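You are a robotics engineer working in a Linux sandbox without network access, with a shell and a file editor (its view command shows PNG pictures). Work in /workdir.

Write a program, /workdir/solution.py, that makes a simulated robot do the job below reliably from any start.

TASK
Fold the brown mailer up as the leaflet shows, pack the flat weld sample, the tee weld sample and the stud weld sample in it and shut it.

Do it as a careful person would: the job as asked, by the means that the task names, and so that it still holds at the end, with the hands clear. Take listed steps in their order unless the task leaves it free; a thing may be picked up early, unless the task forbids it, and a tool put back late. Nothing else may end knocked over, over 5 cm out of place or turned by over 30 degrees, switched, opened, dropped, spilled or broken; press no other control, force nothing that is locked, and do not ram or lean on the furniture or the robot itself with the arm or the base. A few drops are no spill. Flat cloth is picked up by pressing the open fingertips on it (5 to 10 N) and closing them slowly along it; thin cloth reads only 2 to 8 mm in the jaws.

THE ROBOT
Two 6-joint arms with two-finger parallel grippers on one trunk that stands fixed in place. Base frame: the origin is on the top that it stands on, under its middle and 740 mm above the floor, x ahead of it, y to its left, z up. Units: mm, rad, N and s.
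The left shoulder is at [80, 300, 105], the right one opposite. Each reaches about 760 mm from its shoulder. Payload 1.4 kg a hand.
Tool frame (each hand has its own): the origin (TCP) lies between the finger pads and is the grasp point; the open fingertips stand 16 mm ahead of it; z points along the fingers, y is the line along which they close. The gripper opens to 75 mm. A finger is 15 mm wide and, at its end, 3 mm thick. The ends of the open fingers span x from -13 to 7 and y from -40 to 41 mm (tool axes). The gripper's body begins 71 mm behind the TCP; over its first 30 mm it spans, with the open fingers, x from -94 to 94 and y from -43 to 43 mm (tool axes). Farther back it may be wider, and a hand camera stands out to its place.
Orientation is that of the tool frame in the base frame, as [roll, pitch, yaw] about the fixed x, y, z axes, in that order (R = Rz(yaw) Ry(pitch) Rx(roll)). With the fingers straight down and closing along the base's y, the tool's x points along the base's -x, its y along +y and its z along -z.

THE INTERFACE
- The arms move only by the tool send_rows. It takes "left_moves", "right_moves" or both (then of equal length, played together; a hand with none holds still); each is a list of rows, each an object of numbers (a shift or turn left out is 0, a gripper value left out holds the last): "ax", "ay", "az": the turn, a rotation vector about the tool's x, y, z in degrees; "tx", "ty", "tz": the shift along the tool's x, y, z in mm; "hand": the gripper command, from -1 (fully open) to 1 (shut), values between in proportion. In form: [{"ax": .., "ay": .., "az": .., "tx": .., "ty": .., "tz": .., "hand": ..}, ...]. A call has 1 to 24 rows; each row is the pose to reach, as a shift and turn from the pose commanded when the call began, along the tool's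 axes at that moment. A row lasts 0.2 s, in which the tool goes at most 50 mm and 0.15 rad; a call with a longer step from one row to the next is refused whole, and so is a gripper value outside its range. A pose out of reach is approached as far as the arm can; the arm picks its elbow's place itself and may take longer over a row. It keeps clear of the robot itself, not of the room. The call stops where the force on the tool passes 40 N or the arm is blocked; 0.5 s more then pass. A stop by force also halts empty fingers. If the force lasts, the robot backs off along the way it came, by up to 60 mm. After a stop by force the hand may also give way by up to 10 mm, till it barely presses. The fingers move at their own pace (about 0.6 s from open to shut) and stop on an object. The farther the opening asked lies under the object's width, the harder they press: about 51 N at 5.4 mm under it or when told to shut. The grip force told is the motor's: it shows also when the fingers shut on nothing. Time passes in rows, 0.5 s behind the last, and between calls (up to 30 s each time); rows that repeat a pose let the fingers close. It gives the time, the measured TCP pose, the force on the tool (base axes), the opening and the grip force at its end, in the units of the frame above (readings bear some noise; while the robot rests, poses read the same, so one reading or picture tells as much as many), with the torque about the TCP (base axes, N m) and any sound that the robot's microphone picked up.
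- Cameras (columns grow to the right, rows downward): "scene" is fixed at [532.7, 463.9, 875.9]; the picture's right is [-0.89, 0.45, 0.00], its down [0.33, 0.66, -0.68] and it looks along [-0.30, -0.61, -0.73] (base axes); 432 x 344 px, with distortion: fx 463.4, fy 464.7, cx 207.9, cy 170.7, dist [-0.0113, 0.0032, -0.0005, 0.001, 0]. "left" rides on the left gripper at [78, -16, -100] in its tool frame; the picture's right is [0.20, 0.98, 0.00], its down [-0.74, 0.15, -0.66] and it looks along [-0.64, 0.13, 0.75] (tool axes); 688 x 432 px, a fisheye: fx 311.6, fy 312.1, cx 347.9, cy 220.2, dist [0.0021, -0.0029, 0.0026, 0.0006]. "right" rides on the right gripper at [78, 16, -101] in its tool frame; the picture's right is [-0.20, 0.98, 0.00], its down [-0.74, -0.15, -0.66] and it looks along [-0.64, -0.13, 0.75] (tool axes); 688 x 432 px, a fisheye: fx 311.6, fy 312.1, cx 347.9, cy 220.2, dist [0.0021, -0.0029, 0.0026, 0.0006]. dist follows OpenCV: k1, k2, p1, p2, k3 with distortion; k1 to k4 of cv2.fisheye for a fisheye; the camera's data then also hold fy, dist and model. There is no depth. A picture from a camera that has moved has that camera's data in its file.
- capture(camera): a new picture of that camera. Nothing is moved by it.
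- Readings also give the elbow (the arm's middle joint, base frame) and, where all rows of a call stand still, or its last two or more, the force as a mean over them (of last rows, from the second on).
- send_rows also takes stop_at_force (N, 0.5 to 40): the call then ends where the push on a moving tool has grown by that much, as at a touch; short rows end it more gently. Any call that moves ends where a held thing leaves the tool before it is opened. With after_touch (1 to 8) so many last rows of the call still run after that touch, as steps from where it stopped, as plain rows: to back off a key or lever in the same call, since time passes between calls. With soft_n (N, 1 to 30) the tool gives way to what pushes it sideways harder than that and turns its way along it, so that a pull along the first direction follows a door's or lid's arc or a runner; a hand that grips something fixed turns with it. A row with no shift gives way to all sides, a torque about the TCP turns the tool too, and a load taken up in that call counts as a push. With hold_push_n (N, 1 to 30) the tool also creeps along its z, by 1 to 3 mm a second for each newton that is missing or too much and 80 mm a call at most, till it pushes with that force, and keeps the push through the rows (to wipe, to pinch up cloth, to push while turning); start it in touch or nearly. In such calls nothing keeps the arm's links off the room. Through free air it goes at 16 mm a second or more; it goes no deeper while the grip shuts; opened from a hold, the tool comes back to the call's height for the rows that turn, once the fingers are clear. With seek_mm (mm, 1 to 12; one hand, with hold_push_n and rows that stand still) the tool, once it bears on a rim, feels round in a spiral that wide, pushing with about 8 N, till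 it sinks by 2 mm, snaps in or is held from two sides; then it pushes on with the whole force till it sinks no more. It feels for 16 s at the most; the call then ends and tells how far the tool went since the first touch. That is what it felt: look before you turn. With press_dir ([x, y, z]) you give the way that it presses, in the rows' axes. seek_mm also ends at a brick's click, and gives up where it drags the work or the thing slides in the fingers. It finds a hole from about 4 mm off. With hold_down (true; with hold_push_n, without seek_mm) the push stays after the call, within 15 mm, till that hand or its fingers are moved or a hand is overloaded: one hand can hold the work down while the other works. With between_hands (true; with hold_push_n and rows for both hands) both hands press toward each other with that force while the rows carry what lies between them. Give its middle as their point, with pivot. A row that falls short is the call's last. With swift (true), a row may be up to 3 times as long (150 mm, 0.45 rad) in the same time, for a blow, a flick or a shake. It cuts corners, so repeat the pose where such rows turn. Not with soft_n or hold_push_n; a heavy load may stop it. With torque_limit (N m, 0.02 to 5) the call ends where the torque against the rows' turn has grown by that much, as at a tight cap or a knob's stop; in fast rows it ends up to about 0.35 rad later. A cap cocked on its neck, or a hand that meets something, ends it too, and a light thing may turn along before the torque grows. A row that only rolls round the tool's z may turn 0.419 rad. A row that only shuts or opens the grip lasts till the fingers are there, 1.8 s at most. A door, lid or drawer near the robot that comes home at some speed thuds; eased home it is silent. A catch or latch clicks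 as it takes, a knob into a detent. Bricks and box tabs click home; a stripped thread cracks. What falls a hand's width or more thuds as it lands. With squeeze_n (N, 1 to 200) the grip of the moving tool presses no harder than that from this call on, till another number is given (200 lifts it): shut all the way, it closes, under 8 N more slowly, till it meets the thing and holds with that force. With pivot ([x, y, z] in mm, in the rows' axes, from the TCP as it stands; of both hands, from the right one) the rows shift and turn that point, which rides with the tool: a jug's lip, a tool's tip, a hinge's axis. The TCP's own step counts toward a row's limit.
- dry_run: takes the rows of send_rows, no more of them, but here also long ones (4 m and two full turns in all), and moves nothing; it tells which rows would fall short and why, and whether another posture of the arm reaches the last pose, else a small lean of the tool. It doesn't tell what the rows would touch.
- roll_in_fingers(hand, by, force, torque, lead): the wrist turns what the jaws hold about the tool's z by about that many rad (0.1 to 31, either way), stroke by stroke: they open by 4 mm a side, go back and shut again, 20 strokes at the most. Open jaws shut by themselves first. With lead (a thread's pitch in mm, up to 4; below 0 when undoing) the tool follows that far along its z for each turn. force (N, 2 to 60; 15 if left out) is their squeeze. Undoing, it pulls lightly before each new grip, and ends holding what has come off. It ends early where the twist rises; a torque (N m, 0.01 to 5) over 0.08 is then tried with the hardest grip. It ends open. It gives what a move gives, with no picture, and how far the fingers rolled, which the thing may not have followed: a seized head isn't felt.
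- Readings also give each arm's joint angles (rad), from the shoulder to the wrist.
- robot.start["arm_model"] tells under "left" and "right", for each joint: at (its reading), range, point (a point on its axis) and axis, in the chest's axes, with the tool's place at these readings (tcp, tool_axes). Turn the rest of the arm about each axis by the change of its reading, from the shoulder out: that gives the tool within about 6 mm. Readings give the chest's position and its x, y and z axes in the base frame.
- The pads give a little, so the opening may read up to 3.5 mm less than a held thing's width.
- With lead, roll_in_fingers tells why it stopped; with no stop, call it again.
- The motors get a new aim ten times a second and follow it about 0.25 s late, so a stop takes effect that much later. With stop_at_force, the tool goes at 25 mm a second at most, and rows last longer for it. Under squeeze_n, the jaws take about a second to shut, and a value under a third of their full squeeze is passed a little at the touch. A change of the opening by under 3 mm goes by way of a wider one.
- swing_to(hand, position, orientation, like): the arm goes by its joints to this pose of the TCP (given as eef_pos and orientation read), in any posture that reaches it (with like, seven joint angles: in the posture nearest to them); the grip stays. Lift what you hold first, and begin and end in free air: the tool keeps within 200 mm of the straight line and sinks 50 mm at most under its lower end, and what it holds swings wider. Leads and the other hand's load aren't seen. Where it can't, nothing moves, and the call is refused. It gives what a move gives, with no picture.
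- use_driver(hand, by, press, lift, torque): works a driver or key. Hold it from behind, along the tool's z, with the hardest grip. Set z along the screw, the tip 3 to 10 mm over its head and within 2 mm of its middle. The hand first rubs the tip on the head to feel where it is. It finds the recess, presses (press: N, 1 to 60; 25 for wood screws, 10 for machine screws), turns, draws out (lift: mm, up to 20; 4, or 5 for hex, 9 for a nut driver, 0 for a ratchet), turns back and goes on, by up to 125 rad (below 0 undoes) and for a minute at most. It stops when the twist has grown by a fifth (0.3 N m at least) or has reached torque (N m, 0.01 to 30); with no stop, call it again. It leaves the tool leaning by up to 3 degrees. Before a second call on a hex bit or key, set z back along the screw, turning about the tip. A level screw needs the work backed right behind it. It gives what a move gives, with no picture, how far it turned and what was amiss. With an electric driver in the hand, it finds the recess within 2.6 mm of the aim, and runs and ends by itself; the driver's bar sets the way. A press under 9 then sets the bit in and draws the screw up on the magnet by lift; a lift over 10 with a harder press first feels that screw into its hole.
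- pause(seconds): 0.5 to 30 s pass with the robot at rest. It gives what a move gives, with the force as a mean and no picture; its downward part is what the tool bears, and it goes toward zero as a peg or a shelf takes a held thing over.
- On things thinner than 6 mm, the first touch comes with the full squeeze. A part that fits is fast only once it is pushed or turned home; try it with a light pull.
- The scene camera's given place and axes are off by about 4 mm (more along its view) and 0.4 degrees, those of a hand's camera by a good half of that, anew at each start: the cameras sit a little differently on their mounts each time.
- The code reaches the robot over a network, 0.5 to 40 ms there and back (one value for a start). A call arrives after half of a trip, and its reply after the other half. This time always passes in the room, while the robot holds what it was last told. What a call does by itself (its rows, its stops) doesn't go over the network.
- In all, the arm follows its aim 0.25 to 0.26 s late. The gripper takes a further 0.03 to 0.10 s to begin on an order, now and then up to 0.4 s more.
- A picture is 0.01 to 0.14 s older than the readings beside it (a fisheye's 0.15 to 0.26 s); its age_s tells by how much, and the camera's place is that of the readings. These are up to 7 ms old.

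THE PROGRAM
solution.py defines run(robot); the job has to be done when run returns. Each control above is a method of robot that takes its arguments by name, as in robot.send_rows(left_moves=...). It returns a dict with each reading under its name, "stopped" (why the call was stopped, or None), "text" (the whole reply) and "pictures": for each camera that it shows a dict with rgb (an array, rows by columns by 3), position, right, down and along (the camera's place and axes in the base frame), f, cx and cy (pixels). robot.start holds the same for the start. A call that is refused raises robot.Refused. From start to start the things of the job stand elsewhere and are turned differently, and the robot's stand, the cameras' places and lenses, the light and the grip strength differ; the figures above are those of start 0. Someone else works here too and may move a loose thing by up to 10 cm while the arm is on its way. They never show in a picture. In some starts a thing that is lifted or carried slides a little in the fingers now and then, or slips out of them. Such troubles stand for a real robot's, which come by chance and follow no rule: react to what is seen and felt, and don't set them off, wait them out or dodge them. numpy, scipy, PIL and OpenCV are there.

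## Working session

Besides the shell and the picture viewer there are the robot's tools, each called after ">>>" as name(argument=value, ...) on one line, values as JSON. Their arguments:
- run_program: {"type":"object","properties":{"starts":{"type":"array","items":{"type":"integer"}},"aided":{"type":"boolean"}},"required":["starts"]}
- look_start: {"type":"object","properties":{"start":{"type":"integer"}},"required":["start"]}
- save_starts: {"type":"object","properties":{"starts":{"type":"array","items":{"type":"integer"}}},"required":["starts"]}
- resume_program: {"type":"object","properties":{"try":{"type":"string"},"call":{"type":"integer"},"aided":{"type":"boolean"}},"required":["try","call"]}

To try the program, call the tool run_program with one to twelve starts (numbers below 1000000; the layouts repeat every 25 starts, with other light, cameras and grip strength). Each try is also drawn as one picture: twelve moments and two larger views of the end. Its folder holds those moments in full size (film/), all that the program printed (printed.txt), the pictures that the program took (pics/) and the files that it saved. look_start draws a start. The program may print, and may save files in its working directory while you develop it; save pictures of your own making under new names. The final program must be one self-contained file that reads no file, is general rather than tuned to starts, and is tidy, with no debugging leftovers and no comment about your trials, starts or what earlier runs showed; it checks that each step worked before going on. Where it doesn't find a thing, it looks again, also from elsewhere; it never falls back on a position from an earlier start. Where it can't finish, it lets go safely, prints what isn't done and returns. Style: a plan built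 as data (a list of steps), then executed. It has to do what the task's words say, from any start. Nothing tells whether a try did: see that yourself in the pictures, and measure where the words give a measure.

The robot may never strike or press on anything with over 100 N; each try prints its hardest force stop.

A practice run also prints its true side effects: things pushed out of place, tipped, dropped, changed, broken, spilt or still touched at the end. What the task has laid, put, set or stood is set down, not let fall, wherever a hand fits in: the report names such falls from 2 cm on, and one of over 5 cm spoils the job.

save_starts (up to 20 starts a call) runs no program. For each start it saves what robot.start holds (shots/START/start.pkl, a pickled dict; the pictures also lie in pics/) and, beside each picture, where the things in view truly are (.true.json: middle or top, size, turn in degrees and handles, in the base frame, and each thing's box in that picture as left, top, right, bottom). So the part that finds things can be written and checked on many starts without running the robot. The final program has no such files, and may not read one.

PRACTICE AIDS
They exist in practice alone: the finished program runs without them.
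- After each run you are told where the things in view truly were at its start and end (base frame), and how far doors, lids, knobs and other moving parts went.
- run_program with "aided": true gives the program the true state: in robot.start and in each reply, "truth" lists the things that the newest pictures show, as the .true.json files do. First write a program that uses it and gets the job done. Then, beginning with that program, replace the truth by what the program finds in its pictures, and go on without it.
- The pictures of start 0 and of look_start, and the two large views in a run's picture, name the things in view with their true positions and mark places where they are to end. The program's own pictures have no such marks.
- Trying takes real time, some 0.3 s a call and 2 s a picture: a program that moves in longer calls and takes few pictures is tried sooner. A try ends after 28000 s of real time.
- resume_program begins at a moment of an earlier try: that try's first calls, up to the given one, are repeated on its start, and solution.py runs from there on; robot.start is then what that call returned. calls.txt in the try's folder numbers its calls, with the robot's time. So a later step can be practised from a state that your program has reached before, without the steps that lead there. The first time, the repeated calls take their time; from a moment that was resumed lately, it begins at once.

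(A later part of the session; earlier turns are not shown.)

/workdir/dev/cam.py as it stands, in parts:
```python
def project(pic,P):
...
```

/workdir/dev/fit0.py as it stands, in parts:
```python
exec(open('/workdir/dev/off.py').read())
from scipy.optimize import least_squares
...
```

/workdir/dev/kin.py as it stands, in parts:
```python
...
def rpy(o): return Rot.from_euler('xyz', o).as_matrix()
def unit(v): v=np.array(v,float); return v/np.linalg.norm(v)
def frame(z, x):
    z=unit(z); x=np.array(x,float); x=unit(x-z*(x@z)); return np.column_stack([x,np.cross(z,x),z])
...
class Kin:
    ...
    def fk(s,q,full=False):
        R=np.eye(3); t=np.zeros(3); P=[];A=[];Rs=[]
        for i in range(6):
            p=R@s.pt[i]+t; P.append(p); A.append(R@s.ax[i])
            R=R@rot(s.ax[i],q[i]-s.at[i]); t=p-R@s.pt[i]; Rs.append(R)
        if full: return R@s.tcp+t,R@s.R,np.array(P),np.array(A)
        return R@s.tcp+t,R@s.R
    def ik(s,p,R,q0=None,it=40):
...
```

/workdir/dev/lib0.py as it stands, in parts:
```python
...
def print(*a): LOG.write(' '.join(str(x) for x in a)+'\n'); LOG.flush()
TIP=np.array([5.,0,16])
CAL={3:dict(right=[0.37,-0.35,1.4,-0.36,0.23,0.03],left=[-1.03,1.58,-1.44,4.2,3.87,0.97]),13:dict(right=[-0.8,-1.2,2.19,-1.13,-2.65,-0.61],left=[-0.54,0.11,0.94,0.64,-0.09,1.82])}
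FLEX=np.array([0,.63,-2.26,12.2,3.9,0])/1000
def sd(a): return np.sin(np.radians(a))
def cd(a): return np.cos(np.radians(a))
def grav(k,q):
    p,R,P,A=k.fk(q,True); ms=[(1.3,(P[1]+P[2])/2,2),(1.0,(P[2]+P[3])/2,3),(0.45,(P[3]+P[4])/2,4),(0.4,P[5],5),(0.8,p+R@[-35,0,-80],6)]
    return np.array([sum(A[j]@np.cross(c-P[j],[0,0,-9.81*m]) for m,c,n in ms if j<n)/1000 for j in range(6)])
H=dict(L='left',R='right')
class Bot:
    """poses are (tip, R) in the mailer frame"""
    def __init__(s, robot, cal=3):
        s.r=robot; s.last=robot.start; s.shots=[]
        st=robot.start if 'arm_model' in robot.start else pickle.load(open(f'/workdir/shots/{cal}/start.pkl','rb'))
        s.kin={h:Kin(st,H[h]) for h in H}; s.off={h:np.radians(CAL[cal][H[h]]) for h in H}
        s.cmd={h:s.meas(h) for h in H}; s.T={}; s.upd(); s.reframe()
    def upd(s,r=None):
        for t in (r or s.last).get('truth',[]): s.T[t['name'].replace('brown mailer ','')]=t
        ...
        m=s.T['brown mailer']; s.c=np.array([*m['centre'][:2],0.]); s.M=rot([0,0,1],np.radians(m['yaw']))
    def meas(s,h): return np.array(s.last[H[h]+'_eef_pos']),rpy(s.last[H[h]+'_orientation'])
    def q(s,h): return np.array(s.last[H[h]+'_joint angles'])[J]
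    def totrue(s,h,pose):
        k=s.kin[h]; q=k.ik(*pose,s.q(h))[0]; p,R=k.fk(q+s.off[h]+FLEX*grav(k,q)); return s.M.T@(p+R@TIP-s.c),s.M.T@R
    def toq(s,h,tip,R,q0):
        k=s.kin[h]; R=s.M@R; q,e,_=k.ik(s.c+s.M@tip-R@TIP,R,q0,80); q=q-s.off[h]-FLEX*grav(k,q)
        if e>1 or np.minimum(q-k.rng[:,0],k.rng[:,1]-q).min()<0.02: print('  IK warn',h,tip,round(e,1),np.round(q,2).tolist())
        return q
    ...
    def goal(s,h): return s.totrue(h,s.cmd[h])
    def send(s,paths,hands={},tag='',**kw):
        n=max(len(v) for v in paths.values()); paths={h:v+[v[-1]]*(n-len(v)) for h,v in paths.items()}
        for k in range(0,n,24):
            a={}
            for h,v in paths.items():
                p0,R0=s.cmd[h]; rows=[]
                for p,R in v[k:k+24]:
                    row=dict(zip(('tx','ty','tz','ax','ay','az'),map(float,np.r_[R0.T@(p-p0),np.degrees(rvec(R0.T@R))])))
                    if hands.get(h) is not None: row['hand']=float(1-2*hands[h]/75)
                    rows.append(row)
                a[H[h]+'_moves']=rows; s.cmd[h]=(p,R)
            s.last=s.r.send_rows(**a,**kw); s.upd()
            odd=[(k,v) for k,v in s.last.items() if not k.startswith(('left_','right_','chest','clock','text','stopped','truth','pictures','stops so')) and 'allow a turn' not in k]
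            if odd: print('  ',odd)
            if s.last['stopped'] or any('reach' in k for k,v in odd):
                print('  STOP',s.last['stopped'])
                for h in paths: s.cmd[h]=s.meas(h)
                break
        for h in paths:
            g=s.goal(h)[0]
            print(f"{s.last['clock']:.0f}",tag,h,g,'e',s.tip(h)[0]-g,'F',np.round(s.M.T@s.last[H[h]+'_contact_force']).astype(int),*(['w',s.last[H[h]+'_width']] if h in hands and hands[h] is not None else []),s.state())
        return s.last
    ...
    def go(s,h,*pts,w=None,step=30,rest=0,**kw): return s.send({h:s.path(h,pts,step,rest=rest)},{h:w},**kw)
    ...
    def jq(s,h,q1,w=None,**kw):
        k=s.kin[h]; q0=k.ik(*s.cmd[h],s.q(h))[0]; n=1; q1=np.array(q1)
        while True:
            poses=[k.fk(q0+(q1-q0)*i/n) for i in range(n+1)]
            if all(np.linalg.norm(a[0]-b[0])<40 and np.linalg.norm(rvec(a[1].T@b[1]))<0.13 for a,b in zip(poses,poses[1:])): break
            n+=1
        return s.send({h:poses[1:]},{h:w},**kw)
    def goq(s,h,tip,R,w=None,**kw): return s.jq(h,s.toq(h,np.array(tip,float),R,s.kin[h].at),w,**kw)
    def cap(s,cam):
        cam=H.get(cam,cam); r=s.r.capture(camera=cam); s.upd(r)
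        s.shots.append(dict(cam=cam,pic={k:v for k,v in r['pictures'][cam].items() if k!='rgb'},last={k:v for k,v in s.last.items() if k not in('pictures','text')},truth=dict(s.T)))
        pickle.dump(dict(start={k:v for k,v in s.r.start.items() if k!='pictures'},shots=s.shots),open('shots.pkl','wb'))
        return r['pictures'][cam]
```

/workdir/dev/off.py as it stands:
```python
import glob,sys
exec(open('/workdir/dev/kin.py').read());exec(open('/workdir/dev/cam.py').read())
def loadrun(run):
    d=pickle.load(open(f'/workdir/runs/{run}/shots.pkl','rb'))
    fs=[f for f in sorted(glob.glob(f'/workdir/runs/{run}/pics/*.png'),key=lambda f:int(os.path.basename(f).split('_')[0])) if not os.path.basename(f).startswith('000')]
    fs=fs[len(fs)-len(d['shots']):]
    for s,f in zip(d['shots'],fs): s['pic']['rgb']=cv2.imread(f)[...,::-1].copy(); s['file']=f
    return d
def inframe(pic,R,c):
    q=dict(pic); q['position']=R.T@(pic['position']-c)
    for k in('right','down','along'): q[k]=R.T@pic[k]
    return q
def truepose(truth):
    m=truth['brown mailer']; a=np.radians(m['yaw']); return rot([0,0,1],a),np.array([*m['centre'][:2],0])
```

View /tmp/m.png

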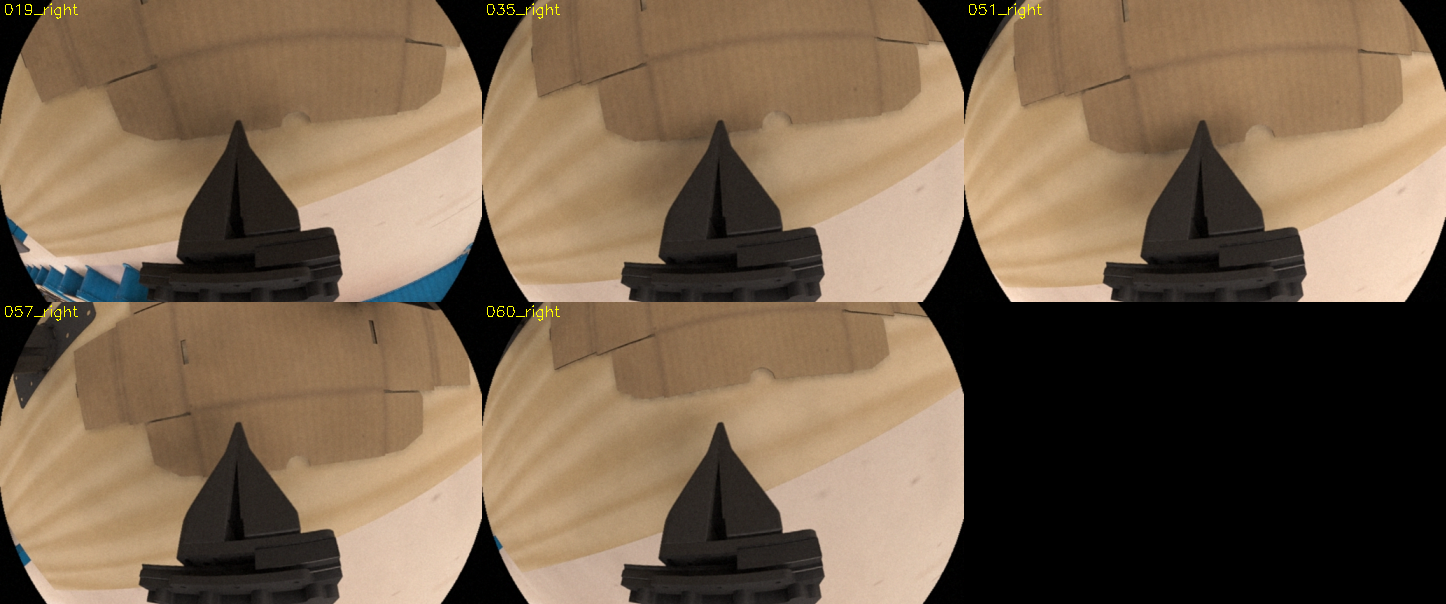

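```bash
cd /workdir; python3 - <<'E'
s=open('dev/lib0.py').read()
s=s.replace("p+R@TIP-s.c","p+R@s.to[h]-s.c").replace("s.M@tip-R@TIP","s.M@tip-R@s.to[h]").replace("s.shots=[]","s.shots=[]; s.to={h:TIP.copy() for h in H}")
open('dev/lib0.py','w').write(s)
E
dev/mk <<'E'
def run(robot):
    b=Bot(robot)
    RL=frame([-0.3,0,-0.95],[1,0,0])
    b.goq('L',(60,10,30),RL,w=60)
    b.go('L',(60,10,8),rest=1); b.go('L',(60,10,0),step=3,rest=1)
    # front wall, finger B at tool y=+37.5 (x along -X -> y = z cross x)
    for tilt,pre in((22,-90),(8,-88)):
        RR=frame([0,sd(tilt),-cd(tilt)],[-1,0,0]); sg=-np.sign(RR[1,1]); b.to['R']=np.array([4,37.5*sg,16])
        b.goq('R',(-40,-120,30),RR,w=75)
        b.go('R',(-40,-119,6),rest=1); b.go('R',(-40,-119,-1.5),step=3,rest=1)
        b.go('R',(-40,-100,0),step=4); b.go('R',(-40,-98,1),step=1)
        b.go('R',(-40,pre,2),step=3); b.cap('R')
        b.go('R',(-40,pre+3,18),step=6)
        b.cap('R')
        if b.T['front wall']['now']>8: break
        b.go('R',(-40,-110,30))
    b.go('R',(-40,-80,30),step=6)
    b.go('R',(-40,-125,30),step=15)
    b.go('R',(-100,-100,70))
    for tilt,pre in((45,-195),(25,-192)):
        RR=frame([sd(tilt),0,-cd(tilt)],[0,1,0]); sg=-np.sign(RR[0,1]); b.to['R']=np.array([4,37.5*sg,16])
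        b.goq('R',(-222,-25,30),RR,w=75)
        b.go('R',(-221,-25,6),rest=1); b.go('R',(-221,-25,-1.5),step=3,rest=1)
        b.go('R',(-205,-25,0),step=4); b.go('R',(-203,-25,1),step=1)
        b.go('R',(pre,-25,2),step=3); b.cap('R')
        b.go('R',(pre+3,-25,18),step=6)
        b.cap('R')
        if b.T['left inner wall']['now']+b.T['left outer wall']['now']+b.T['left wall top']['now']>5: break
        b.go('R',(-215,-25,30))
E
```

```text
(no output)
```

>>> run_program(starts=[3], aided=true)

```text
start 3: the program ran to its end; ended at 43 s after 46 calls; force stops 0; side effects: post box is still touched; picture: runs/011_start3/film.png
truly, at the start (base frame, mm): brown mailer middle [223.0, -50.0, 2.0], turned 75.0 degrees; flat weld sample middle [326.0, 233.0, 9.0], turned 83.0 degrees; brown mailer inside top [219.0, -49.0, 3.0], turned 75.0 degrees; tee weld sample middle [134.0, 122.0, 9.0], turned -169.0 degrees; stud weld sample middle [-3.0, 135.0, 11.0], turned 159.0 degrees; brown mailer left front ear middle [274.0, -174.0, 2.0], turned to -0.0 degrees (shut 90.0, open 0.0); brown mailer right inner wall middle [271.0, 130.0, 2.0], turned to -0.0 degrees (shut 90.0, open 0.0); brown mailer right wall top middle [262.0, 98.0, 2.0], turned to -0.0 degrees (shut 90.0, open 0.0); brown mailer left inner wall middle [176.0, -229.0, 2.0], turned to -0.0 degrees (shut 90.0, open 0.0); brown mailer left wall top middle [184.0, -198.0, 2.0], turned to -0.0 degrees (shut 90.0, open 0.0); brown mailer left outer wall middle [193.0, -165.0, 2.0], turned to -0.0 degrees (shut 90.0, open 0.0); brown mailer front wall middle [302.0, -71.0, 2.0], turned to 0.0 degrees (shut 90.0, open 0.0); brown mailer right front ear middle [328.0, 34.0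, 2.0], turned to -0.0 degrees (shut 90.0, open 0.0); brown mailer right outer wall middle [253.0, 65.0, 2.0], turned to -0.0 degrees (shut 90.0, open 0.0); brown mailer right back ear middle [173.0, 75.0, 2.0], turned to 0.0 degrees (shut 90.0, open 0.0); brown mailer left back ear middle [118.0, -133.0, 2.0], turned to 0.0 degrees (shut 90.0, open 0.0)
truly, at the end (base frame, mm): brown mailer middle [220.0, -49.0, 2.0], turned 75.0 degrees; flat weld sample middle [326.0, 233.0, 9.0], turned 83.0 degrees; brown mailer inside top [217.0, -48.0, 3.0], turned 75.0 degrees; tee weld sample middle [134.0, 122.0, 9.0], turned -169.0 degrees; stud weld sample middle [-3.0, 135.0, 11.0], turned 159.0 degrees; brown mailer right outer wall middle [252.0, 65.0, 2.0], turned to 0.1 degrees (shut 90.0, open 0.0); brown mailer left inner wall middle [172.0, -229.0, 2.0], turned to -0.0 degrees (shut 90.0, open 0.0); brown mailer right back ear middle [171.0, 75.0, 2.0], turned to 0.0 degrees (shut 90.0, open 0.0); brown mailer right wall top middle [260.0, 98.0, 2.0], turned to -0.0 degrees (shut 90.0, open 0.0); brown mailer back wall middle [141.0, -28.0, 2.0], turned to -0.0 degrees (shut 90.0, open 0.0); brown mailer left wall top middle [180.0, -197.0, 2.0], turned to -0.0 degrees (shut 90.0, open 0.0); brown mailer right front ear middle [326.0, 33.0, 2.0], turned to 0.0 degrees (shut 90.0, open 0.0); brown mailer front wall middle [299.0, -71.0, 2.0], turned to 0.1 degrees (shut 90.0, open 0.0); brown mailer left outer wall middle [189.0, -164.0, 2.0], turned to 0.1 degrees (shut 90.0, open 0.0); brown mailer right inner wall middle [269.0, 130.0, 2.0], turned to -0.0 degrees (shut 90.0, open 0.0); brown mailer left front ear middle [270.0, -174.0, 2.0], turned to -0.0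 degrees (shut 90.0, open 0.0)
truly, parts that move: brown mailer left front ear turns from 90 (shut) to 0 (open) degrees: -0 at the start, -0 to -0 on the way, -0 at the end; brown mailer right inner wall turns from 90 (shut) to 0 (open) degrees: -0 at the start, -0 to -0 on the way, -0 at the end; brown mailer right wall top turns from 90 (shut) to 0 (open) degrees: -0 at the start, -0 to -0 on the way, -0 at the end; brown mailer left inner wall turns from 90 (shut) to 0 (open) degrees: -0 at the start, -0 to -0 on the way, -0 at the end; brown mailer left wall top turns from 90 (shut) to 0 (open) degrees: -0 at the start, -0 to -0 on the way, -0 at the end; brown mailer left outer wall turns from 90 (shut) to 0 (open) degrees: -0 at the start, -0 to 0.1 on the way, 0.1 at the end; brown mailer front wall turns from 90 (shut) to 0 (open) degrees: 0 at the start, 0 to 0.1 on the way, 0.1 at the end; brown mailer right front ear turns from 90 (shut) to 0 (open) degrees: -0 at the start, -0 to -0 on the way, 0 at the end
```

```bash
/workdir/dev/last
```

```text
4 L [60.2 10.2 30.1] e [3.9 0.1 1.2] F [-4 -5 1] w 60.0 
4 L [60.2 10.2 8.1] e [3.9 0.9 3.4] F [0 0 3] 
6 L [60.3 10.2 0.1] e [2.9 1.6 5.9] F [0 -1 15] 
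9 R [-40 -120 30] e [0.1 -1.1 2.3] F [-2 1 1] w 75.0 
10 R [-40 -119 6] e [0.8 -1.3 2.2] F [0 0 2] 
11 R [-40.1 -119 -1.5] e [-0.3 -0.9 1.8] F [-1 1 3] 
13 R [-40 -100 0] e [-1.5 -10.4 -0.6] F [1 -13 4] 
14 R [-40 -98 1] e [-1.5 -11.9 -1.3] F [0 -14 3] 
15 R [-40 -90 2] e [-1.8 -19.1 -0.3] F [-3 -19 4] 
16 R [-40 -87 18] e [-0.3 -26 -6.9] F [-3 -12 -7] M0,2,2,0,t0 
17 R [-40 -110 30] e [2.7 -3 -1.1] F [-4 5 -1] M0,2,2,0,t0 
18 R [-40 -120 30] e [0.4 -2.7 1 ] F [2 -8 4] w 74.7 M0,2,2,0,t0 
19 R [-40 -119 6] e [3.5 -8.3 2 ] F [-2 -6 4] M0,2,2,0,t0 
20 R [-40.1 -119 -1.5] e [4.2 -8.2 1.7] F [-1 -5 5] M0,2,2,0,t0 
 [('right hand out of reach, approached as far as the arm can', 'row 3 (row 3: the arm would meet the other arm; short by 8.0 mm and 0.0 rad)')]
 STOP None
21 R [-36.4 -126.6 -0.3] e [0 0 0] F [3 -11 3] M0,2,2,0,t0 
 [('right hand out of reach, approached as far as the arm can', 'row 3 (row 3: the arm would meet the other arm; short by 3.0 mm and 0.0 rad)')]
 STOP None
22 R [-36.2 -127 -0.4] e [0 0 0] F [3 -13 2] M0,2,2,0,t0 
 [('right hand out of reach, approached as far as the arm can', 'row 2 (row 2: the arm would meet the other arm; short by 5.0 mm and 0.0 rad)')]
 STOP None
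23 R [-36.2 -127 -0.4] e [0 0 0] F [3 -12 3] M0,2,2,0,t0 
 [('right hand out of reach, approached as far as the arm can', 'row 1 (row 1: the arm would meet the other arm; short by 6.0 mm and 0.0 rad)')]
 STOP None
24 R [-36.2 -127 -0.4] e [0 0 0] F [3 -12 3] M0,2,2,0,t0 
 [('right hand out of reach, approached as far as the arm can', 'row 2 (row 2: the arm would meet the other arm; short by 14.0 mm and 0.0 rad)')]
 STOP None
25 R [-36 -132.1 15.2] e [0 0 0] F [1 -12 -9] M0,2,2,0,t0 
 [('right hand out of reach, approached as far as the arm can', 'row 1 (row 1: the arm would meet the other arm; short by 6.0 mm and 0.0 rad)')]
 STOP None
26 R [-36.1 -132.1 15.4] e [0 0 0] F [2 -12 -8] M0,2,2,0,t0 
 [('right hand out of reach, approached as far as the arm can', 'row 1 (row 1: the arm would meet the other arm; short by 8.0 mm and 0.0 rad)')]
 STOP None
26 R [-36.2 -132.1 15.5] e [0 0 0] F [2 -13 -8] M0,2,2,0,t0 
 [('right hand out of reach, approached as far as the arm can', 'row 1 (row 1: the arm would meet the other arm; short by 28.0 mm and 0.0 rad)')]
 STOP None
27 R [-36.7 -132.2 17.9] e [0 0 0] F [4 -13 -7] M0,3,2,0,t0 
 [('right hand out of reach, approached as far as the arm can', "row 12 (row 12: the arm would meet the robot's body; short by 7.0 mm and 0.087 rad)")]
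 STOP None
30 R [-231.2 -33.1 35.5] e [0 0 0] F [-1 -4 0] w 75.0 M0,3,2,0,t0 
 [('right hand out of reach, approached as far as the arm can', "row 1 (row 1: the arm would meet the robot's body; short by 17.0 mm and 0.0 rad)")]
 STOP None
31 R [-230.6 -32.5 35.8] e [0 0 0] F [-1 -4 -1] M0,3,2,0,t0 
 [('right hand out of reach, approached as far as the arm can', "row 2 (row 2: the arm would meet the robot's body; short by 6.0 mm and 0.0 rad)")]
 STOP None
32 R [-230.6 -32.5 35.8] e [0 0 0] F [-1 -3 0] M0,3,2,0,t0 
 [('right hand out of reach, approached as far as the arm can', "row 2 (row 2: the arm would meet the robot's body; short by 6.0 mm and 0.0 rad)")]
 STOP None
33 R [-230.6 -32.4 35.8] e [0 0 0] F [0 -4 0] M0,3,2,0,t0 
 [('right hand out of reach, approached as far as the arm can', "row 3 (row 3: the arm would meet the robot's body; short by 4.0 mm and 0.0 rad)")]
 STOP None
34 R [-230.6 -32.4 35.8] e [0 0 0] F [0 -4 0] M0,3,2,0,t0 
 [('right hand out of reach, approached as far as the arm can', "row 1 (row 1: the arm would meet the robot's body; short by 4.0 mm and 0.0 rad)")]
 STOP None
34 R [-230.5 -32.4 35.8] e [0 0 0] F [-1 -3 0] M0,3,2,0,t0 
 [('right hand out of reach, approached as far as the arm can', "row 1 (row 1: the arm would meet the robot's body; short by 5.0 mm and 0.0 rad)")]
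 STOP None
35 R [-230.5 -32.3 35.8] e [0 0 0] F [-1 -3 0] M0,3,2,0,t0 
 [('right hand out of reach, approached as far as the arm can', "row 1 (row 1: the arm would meet the robot's body; short by 18.0 mm and 0.0 rad)")]
 STOP None
36 R [-230.5 -32.3 35.8] e [0 0 0] F [0 -3 -1] M0,3,2,0,t0 
 [('right hand out of reach, approached as far as the arm can', "row 1 (row 1: the arm would meet the robot's body; short by 4.0 mm and 0.105 rad)")]
 STOP None
37 R [-230.5 -32.3 35.8] e [0 0 0] F [-1 -2 0] w 75.0 M0,3,2,0,t0 
 [('right hand out of reach, approached as far as the arm can', "row 1 (row 1: the arm would meet the robot's body; short by 17.0 mm and 0.0 rad)")]
 STOP None
38 R [-230.5 -32.3 35.8] e [0 0 0] F [1 -3 0] M0,3,2,0,t0 
 [('right hand out of reach, approached as far as the arm can', "row 1 (row 1: the arm would meet the robot's body; short by 3.0 mm and 0.0 rad)")]
 STOP None
38 R [-230.5 -32.3 35.8] e [0 0 0] F [-1 -3 0] M0,3,2,0,t0 
 [('right hand out of reach, approached as far as the arm can', "row 1 (row 1: the arm would meet the robot's body; short by 4.0 mm and 0.0 rad)")]
 STOP None
39 R [-230.5 -32.2 35.8] e [0 0 0] F [0 -3 -1] M0,3,2,0,t0 
 [('right hand out of reach, approached as far as the arm can', "row 3 (row 3: the arm would meet the robot's body; short by 4.0 mm and 0.0 rad)")]
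 STOP None
40 R [-230.5 -32.1 35.8] e [0 0 0] F [0 -2 0] M0,3,2,0,t0 
 [('right hand out of reach, approached as far as the arm can', "row 2 (row 2: the arm would meet the robot's body; short by 7.0 mm and 0.0 rad)")]
 STOP None
41 R [-230.5 -32.1 35.8] e [0 0 0] F [-1 -2 0] M0,3,2,0,t0 
 [('right hand out of reach, approached as far as the arm can', "row 1 (row 1: the arm would meet the robot's body; short by 5.0 mm and 0.0 rad)")]
 STOP None
42 R [-230.5 -32.1 35.8] e [0 0 0] F [-1 -2 0] M0,3,2,0,t0 
 [('right hand out of reach, approached as far as the arm can', "row 1 (row 1: the arm would meet the robot's body; short by 19.0 mm and 0.0 rad)")]
 STOP None
43 R [-230.5 -32.1 35.8] e [0 0 0] F [1 -3 0] M0,3,2,0,t0 
/workdir/runs/011_start3
```

View /tmp/m.png

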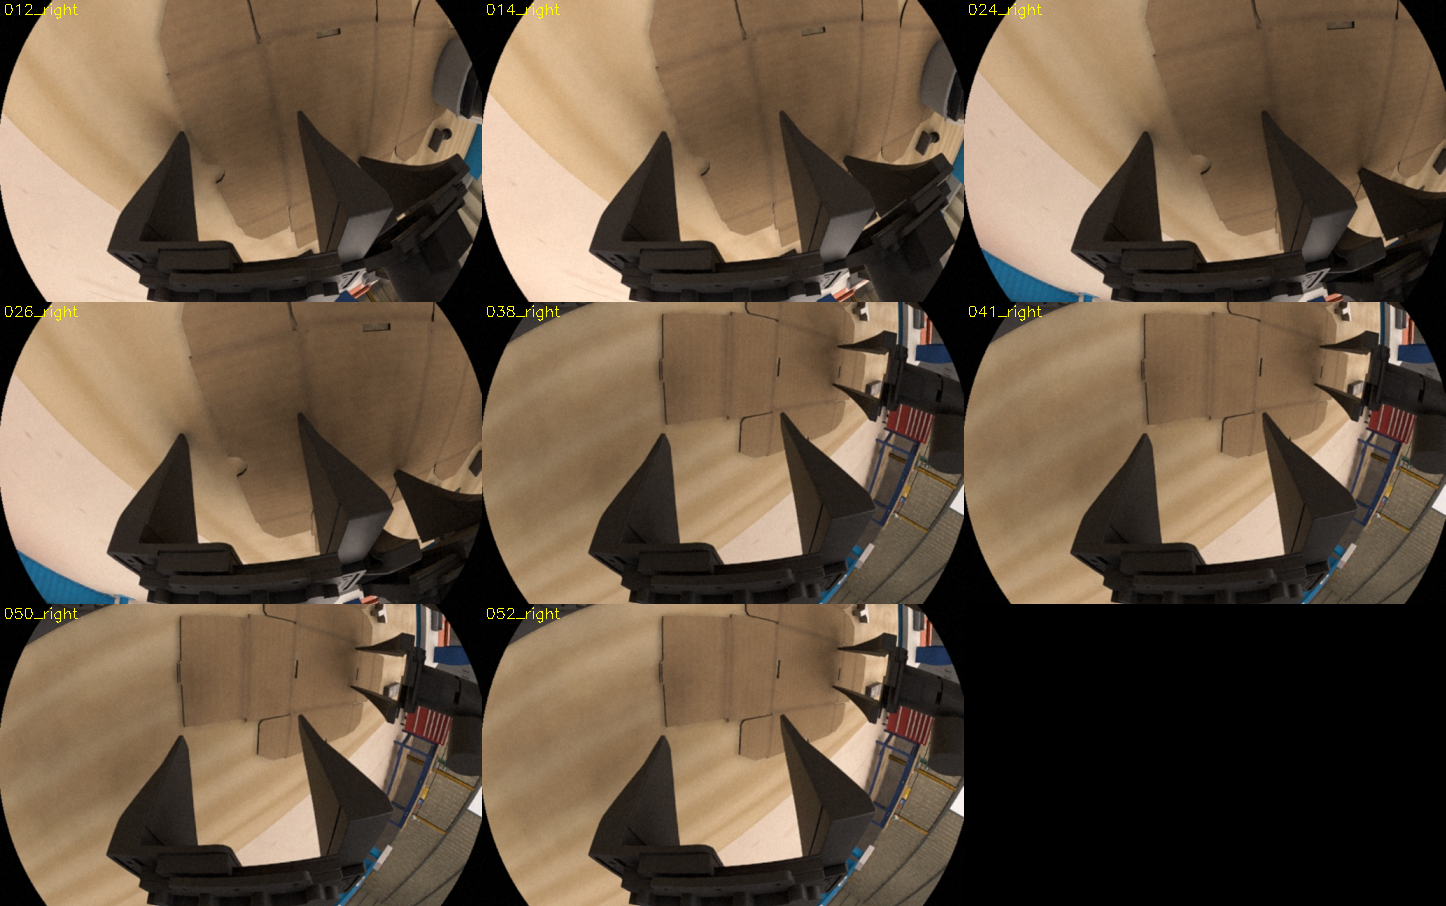

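```bash
cd /workdir
python3 - <<'E'
s=open('dev/lib0.py').read()
s=s.replace("            if odd: print('  ',odd)\n","            if odd: print('  ',[v for k,v in odd])\n")
s=s.replace("                print('  STOP',s.last['stopped'])\n","                print('  STOP',s.last['stopped']); s.bad+=any('reach' in k for k,v in odd)\n                if s.bad>2: raise SystemExit\n").replace("s.shots=[];","s.shots=[]; s.bad=0;")
open('dev/lib0.py','w').write(s)
E
dev/mk <<'E'
def run(robot):
    b=Bot(robot); b.c=np.zeros(3); b.M=np.eye(3); k=b.kin['R']; kl=b.kin['L']; b.bad=-100
    b.to['L']=np.array([78,-16,-100.])
    C=np.column_stack([[0.202,0.979,0.001],[-0.738,0.153,-0.657],[-0.643,0.132,0.754]])
    def look(pos,at):
        best=None; pos=np.array(pos,float)
        for a in range(0,360,15):
            R=frame(at-pos,[cd(a),0,sd(a)])@C.T; u,_,v=np.linalg.svd(R); R=u@v; R=Rot.from_rotvec(R@C[:,0]*-0.25).as_matrix()@R
            q,e,m=kl.ik(pos-R@b.to['L'],R,it=60); 
            if e<1 and kl.fk(q)[0][2]>70 and(best is None or m>best[0]): best=(m,R)
        b.goq('L',pos,best[1],w=75)
    for w,pos,qs in((0,(330,130,200),[[0.2,0.35,1.6,0.9,1.57,r] for r in(-1.95,-1.2,-.4,.37,1.2,1.95)]+[[0.25,0.1,2.2,-0.3,1.57,r] for r in(-1.57,0,1.57)]+[[0.1,0.2,2.0,0.3,0.6,r] for r in(-1,1)]),
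                    (0,(430,60,150),[[0.0,0.1,1.9,0.9,1.57,r] for r in(-1.95,-1,0,1,1.95)]),
                    (75,(330,130,200),[[0.2,0.35,1.6,0.9,1.57,r] for r in(-1.95,-1.2,-.4,.37,1.2,1.95)]+[[0.25,0.1,2.2,-0.3,1.57,r] for r in(-1.57,0,1.57)]+[[0.1,0.2,2.0,0.3,0.6,r] for r in(-1,1)])):
        for i,q in enumerate(qs):
            b.jq('R',q,w=w); p,R=b.meas('R')
            if i in(0,6,9): look(pos,p+R@[-30,0,-70])
            b.go('R',b.goal('R'),rest=2); b.cap('L')
            if i%3==0: b.cap('scene')
E
```

```text
(no output)
```

>>> run_program(starts=[3], aided=true)

```text
start 3: the program ran to its end; ended at 129 s after 101 calls; force stops 0; side effects: none; picture: runs/012_start3/film.png
truly, at the start (base frame, mm): brown mailer middle [223.0, -50.0, 2.0], turned 75.0 degrees; flat weld sample middle [326.0, 233.0, 9.0], turned 83.0 degrees; brown mailer inside top [219.0, -49.0, 3.0], turned 75.0 degrees; tee weld sample middle [134.0, 122.0, 9.0], turned -169.0 degrees; stud weld sample middle [-3.0, 135.0, 11.0], turned 159.0 degrees; brown mailer left front ear middle [274.0, -174.0, 2.0], turned to -0.0 degrees (shut 90.0, open 0.0); brown mailer right inner wall middle [271.0, 130.0, 2.0], turned to -0.0 degrees (shut 90.0, open 0.0); brown mailer right wall top middle [262.0, 98.0, 2.0], turned to -0.0 degrees (shut 90.0, open 0.0); brown mailer left inner wall middle [176.0, -229.0, 2.0], turned to -0.0 degrees (shut 90.0, open 0.0); brown mailer left wall top middle [184.0, -198.0, 2.0], turned to -0.0 degrees (shut 90.0, open 0.0); brown mailer left outer wall middle [193.0, -165.0, 2.0], turned to -0.0 degrees (shut 90.0, open 0.0); brown mailer front wall middle [302.0, -71.0, 2.0], turned to 0.0 degrees (shut 90.0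, open 0.0); brown mailer right front ear middle [328.0, 34.0, 2.0], turned to -0.0 degrees (shut 90.0, open 0.0); brown mailer right outer wall middle [253.0, 65.0, 2.0], turned to -0.0 degrees (shut 90.0, open 0.0); brown mailer right back ear middle [173.0, 75.0, 2.0], turned to 0.0 degrees (shut 90.0, open 0.0); brown mailer left back ear middle [118.0, -133.0, 2.0], turned to 0.0 degrees (shut 90.0, open 0.0)
truly, at the end (base frame, mm): brown mailer middle [223.0, -50.0, 2.0], turned 75.0 degrees; flat weld sample middle [326.0, 233.0, 9.0], turned 83.0 degrees; brown mailer inside top [219.0, -49.0, 3.0], turned 75.0 degrees; tee weld sample middle [134.0, 122.0, 9.0], turned -169.0 degrees; stud weld sample middle [-3.0, 135.0, 11.0], turned 159.0 degrees; brown mailer front wall middle [302.0, -71.0, 2.0], turned to 0.0 degrees (shut 90.0, open 0.0); brown mailer right front ear middle [328.0, 34.0, 2.0], turned to -0.0 degrees (shut 90.0, open 0.0); brown mailer left front ear middle [274.0, -174.0, 2.0], turned to -0.0 degrees (shut 90.0, open 0.0); brown mailer right outer wall middle [253.0, 65.0, 2.0], turned to -0.0 degrees (shut 90.0, open 0.0); brown mailer right wall top middle [262.0, 98.0, 2.0], turned to -0.0 degrees (shut 90.0, open 0.0); brown mailer right inner wall middle [271.0, 130.0, 2.0], turned to -0.0 degrees (shut 90.0, open 0.0); brown mailer left outer wall middle [193.0, -165.0, 2.0], turned to -0.0 degrees (shut 90.0, open 0.0); brown mailer left wall top middle [184.0, -198.0, 2.0], turned to -0.0 degrees (shut 90.0, open 0.0); brown mailer right back ear middle [173.0, 75.0, 2.0], turned to 0.0 degrees (shut 90.0, open 0.0); brown mailer back wall middle [144.0, -29.0, 2.0], turned to -0.0 degrees (shut 90.0, open 0.0); brown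 mailer left inner wall middle [176.0, -229.0, 2.0], turned to -0.0 degrees (shut 90.0, open 0.0)
truly, parts that move: brown mailer left front ear turns from 90 (shut) to 0 (open) degrees: -0 at the start, -0 to -0 on the way, -0 at the end; brown mailer right inner wall turns from 90 (shut) to 0 (open) degrees: -0 at the start, -0 to -0 on the way, -0 at the end; brown mailer right wall top turns from 90 (shut) to 0 (open) degrees: -0 at the start, -0 to -0 on the way, -0 at the end; brown mailer left inner wall turns from 90 (shut) to 0 (open) degrees: -0 at the start, -0 to -0 on the way, -0 at the end; brown mailer left wall top turns from 90 (shut) to 0 (open) degrees: -0 at the start, -0 to -0 on the way, -0 at the end; brown mailer left outer wall turns from 90 (shut) to 0 (open) degrees: -0 at the start, -0 to -0 on the way, -0 at the end; brown mailer front wall turns from 90 (shut) to 0 (open) degrees: 0 at the start, 0 to 0 on the way, 0 at the end; brown mailer right front ear turns from 90 (shut) to 0 (open) degrees: -0 at the start, -0 to -0 on the way, -0 at the end
```

```bash
cd /workdir; d=$(ls -d runs/* | tail -1); grep -c . $d/log.txt; grep "warn\|row" $d/log.txt | head -5; dev/mont 6 0.42 $(ls $d/pics/*left.png | grep -v /000)
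```

```text
61
```

View /tmp/m.png

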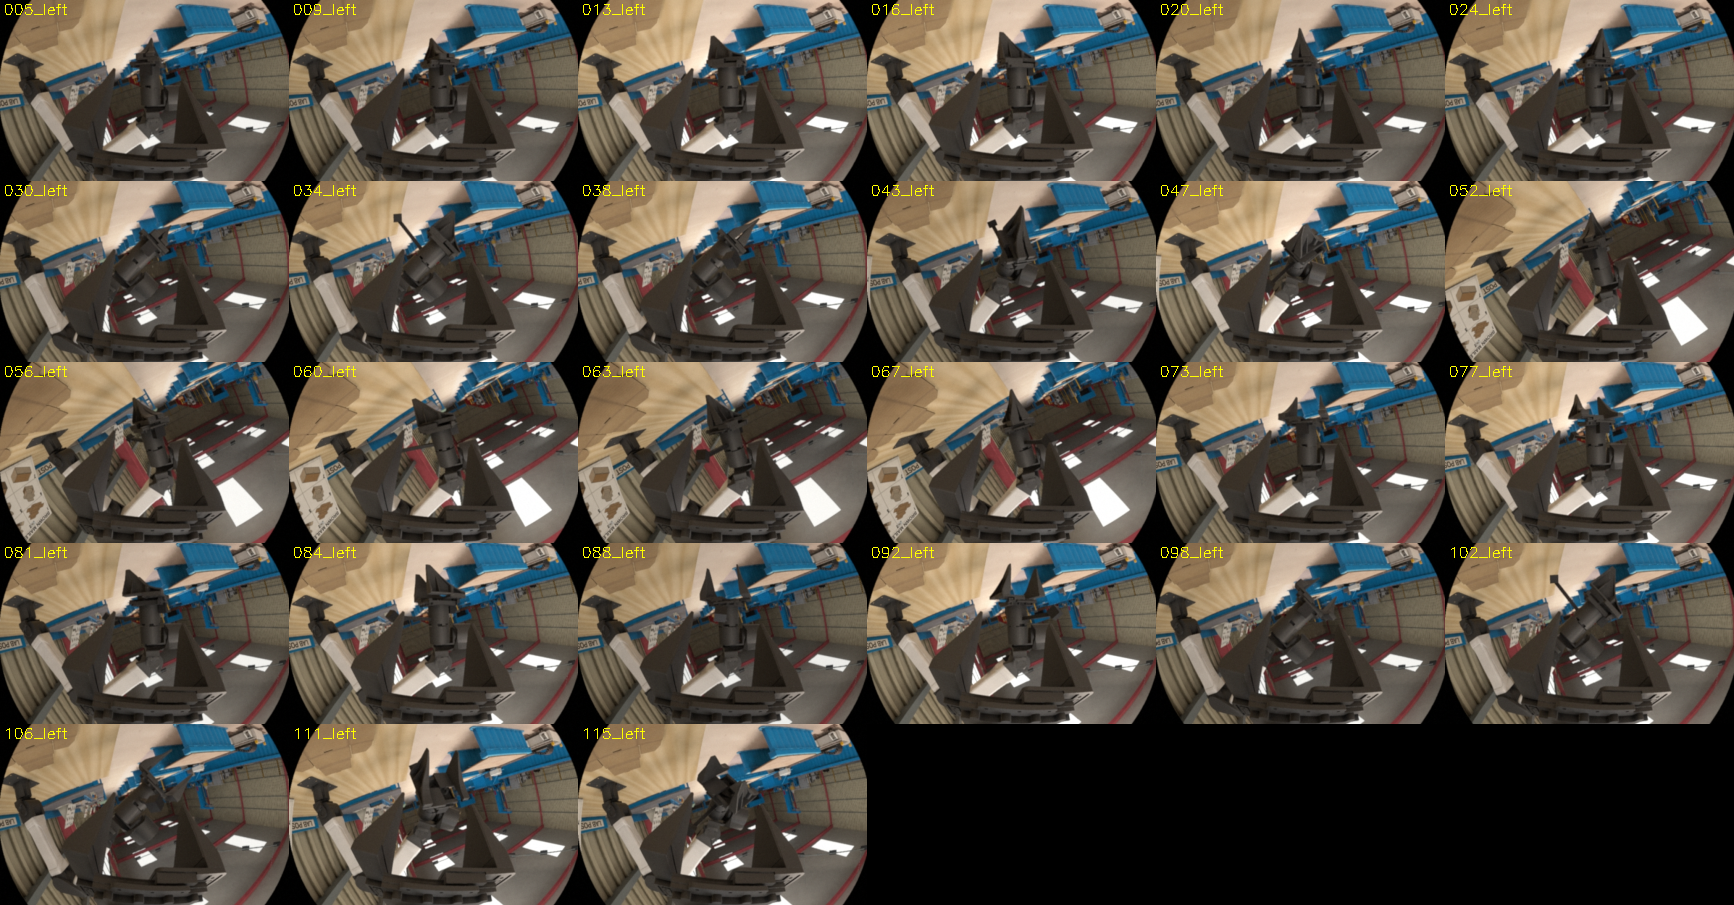

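```bash
cd /workdir; cat > dev/truepic.py <<'E'
exec(open('/workdir/dev/off.py').read())
_s=open('/workdir/dev/lib0.py').read(); exec(_s[_s.index('TIP='):_s.index('class Bot')])
MOUNT={3:dict(right=([-0.01,0.03,-0.12],[-2.05,2.35,-0.53]),left=([-0.05,-0.14,0.15],[1.77,-3.92,0.41]))}
def truetool(d,s,h,cal=3):
    k=Kin(pickle.load(open(f'/workdir/shots/{cal}/start.pkl','rb')),h); q=np.array(s['last'][h+'_joint angles'])[J]
    return k.fk(q+np.radians(CAL[cal][h])+FLEX*grav(k,q))
def truepic(d,s,cal=3):
    h=s['cam']; p=dict(s['pic'])
    if h=='scene': return p
    p0,R0=np.array(s['last'][h+'_eef_pos']),rpy(s['last'][h+'_orientation']); p1,R1=truetool(d,s,h,cal); a,t=MOUNT[cal][h]
    p['position']=p1+R1@(R0.T@(p['position']-p0)+t)
    for k in('right','down','along'): p[k]=R1@Rot.from_rotvec(np.radians(a)).as_matrix()@R0.T@p[k]
    return p
E
cat > /tmp/t.py <<'E'
exec(open('dev/truepic.py').read())
d=loadrun('012_start3'); out=[]; c=[]
for s in d['shots']:
    t,R=truetool(d,s,'right'); p=inframe(truepic(d,s),R,t); v=unit(p['position']-[-30,0,-70]); c.append((s,p,v))
for cam in('left','scene'):
  for op,ax in((0,1),(0,0),(1,0),(1,1)):
    s,p,v=max([x for x in c if x[0]['cam']==cam and (x[0]['last']['right_width']>30)==op],key=lambda x:abs(x[2][ax]))
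    print(s['file'][-14:],v.round(2).tolist(),p['position'])
    A,Z=np.meshgrid(np.arange(-130,130,.6),np.arange(-280,30,.6)); P=np.stack([A,A*0,Z] if ax else [A*0-20,A,Z],-1); uv=project(p,P).astype(np.float32)
    im=cv2.remap(p['rgb'],uv[...,0],uv[...,1],cv2.INTER_CUBIC); im=(255*np.clip(im/200.,0,1)**0.6).astype(np.uint8)
    for a in range(-120,130,20):
        for z in range(-260,30,20): cv2.circle(im,(int((a+130)/.6),int((z+280)/.6)),1 if a%100 or z%100 else 3,(255,0,0),-1)
    out.append(im)
cv2.imwrite('/tmp/m.png',np.vstack([np.hstack(out[:4]),np.hstack(out[4:])])[...,::-1])
E
python3 /tmp/t.py
```

```text
s/060_left.png [-0.14, 0.99, 0.04] [-81.2 361.3 -54.1]
s/030_left.png [-0.99, 0.01, -0.17] [-392.2    3.8 -130.8]
s/098_left.png [-0.99, 0.01, -0.16] [-391.2    5.5 -129. ]
s/102_left.png [-0.04, 0.99, -0.17] [ -45.2  347.4 -128.5]
/031_scene.png [-0.56, -0.82, -0.09] [-546.6 -750.4 -150.3]
/044_scene.png [-0.97, -0.16, 0.18] [-929.3 -152.3   95.3]
/112_scene.png [-0.97, -0.16, 0.18] [-929.1 -151.1   93.8]
/099_scene.png [-0.57, -0.82, -0.09] [-547.1 -750.9 -149.6]
```

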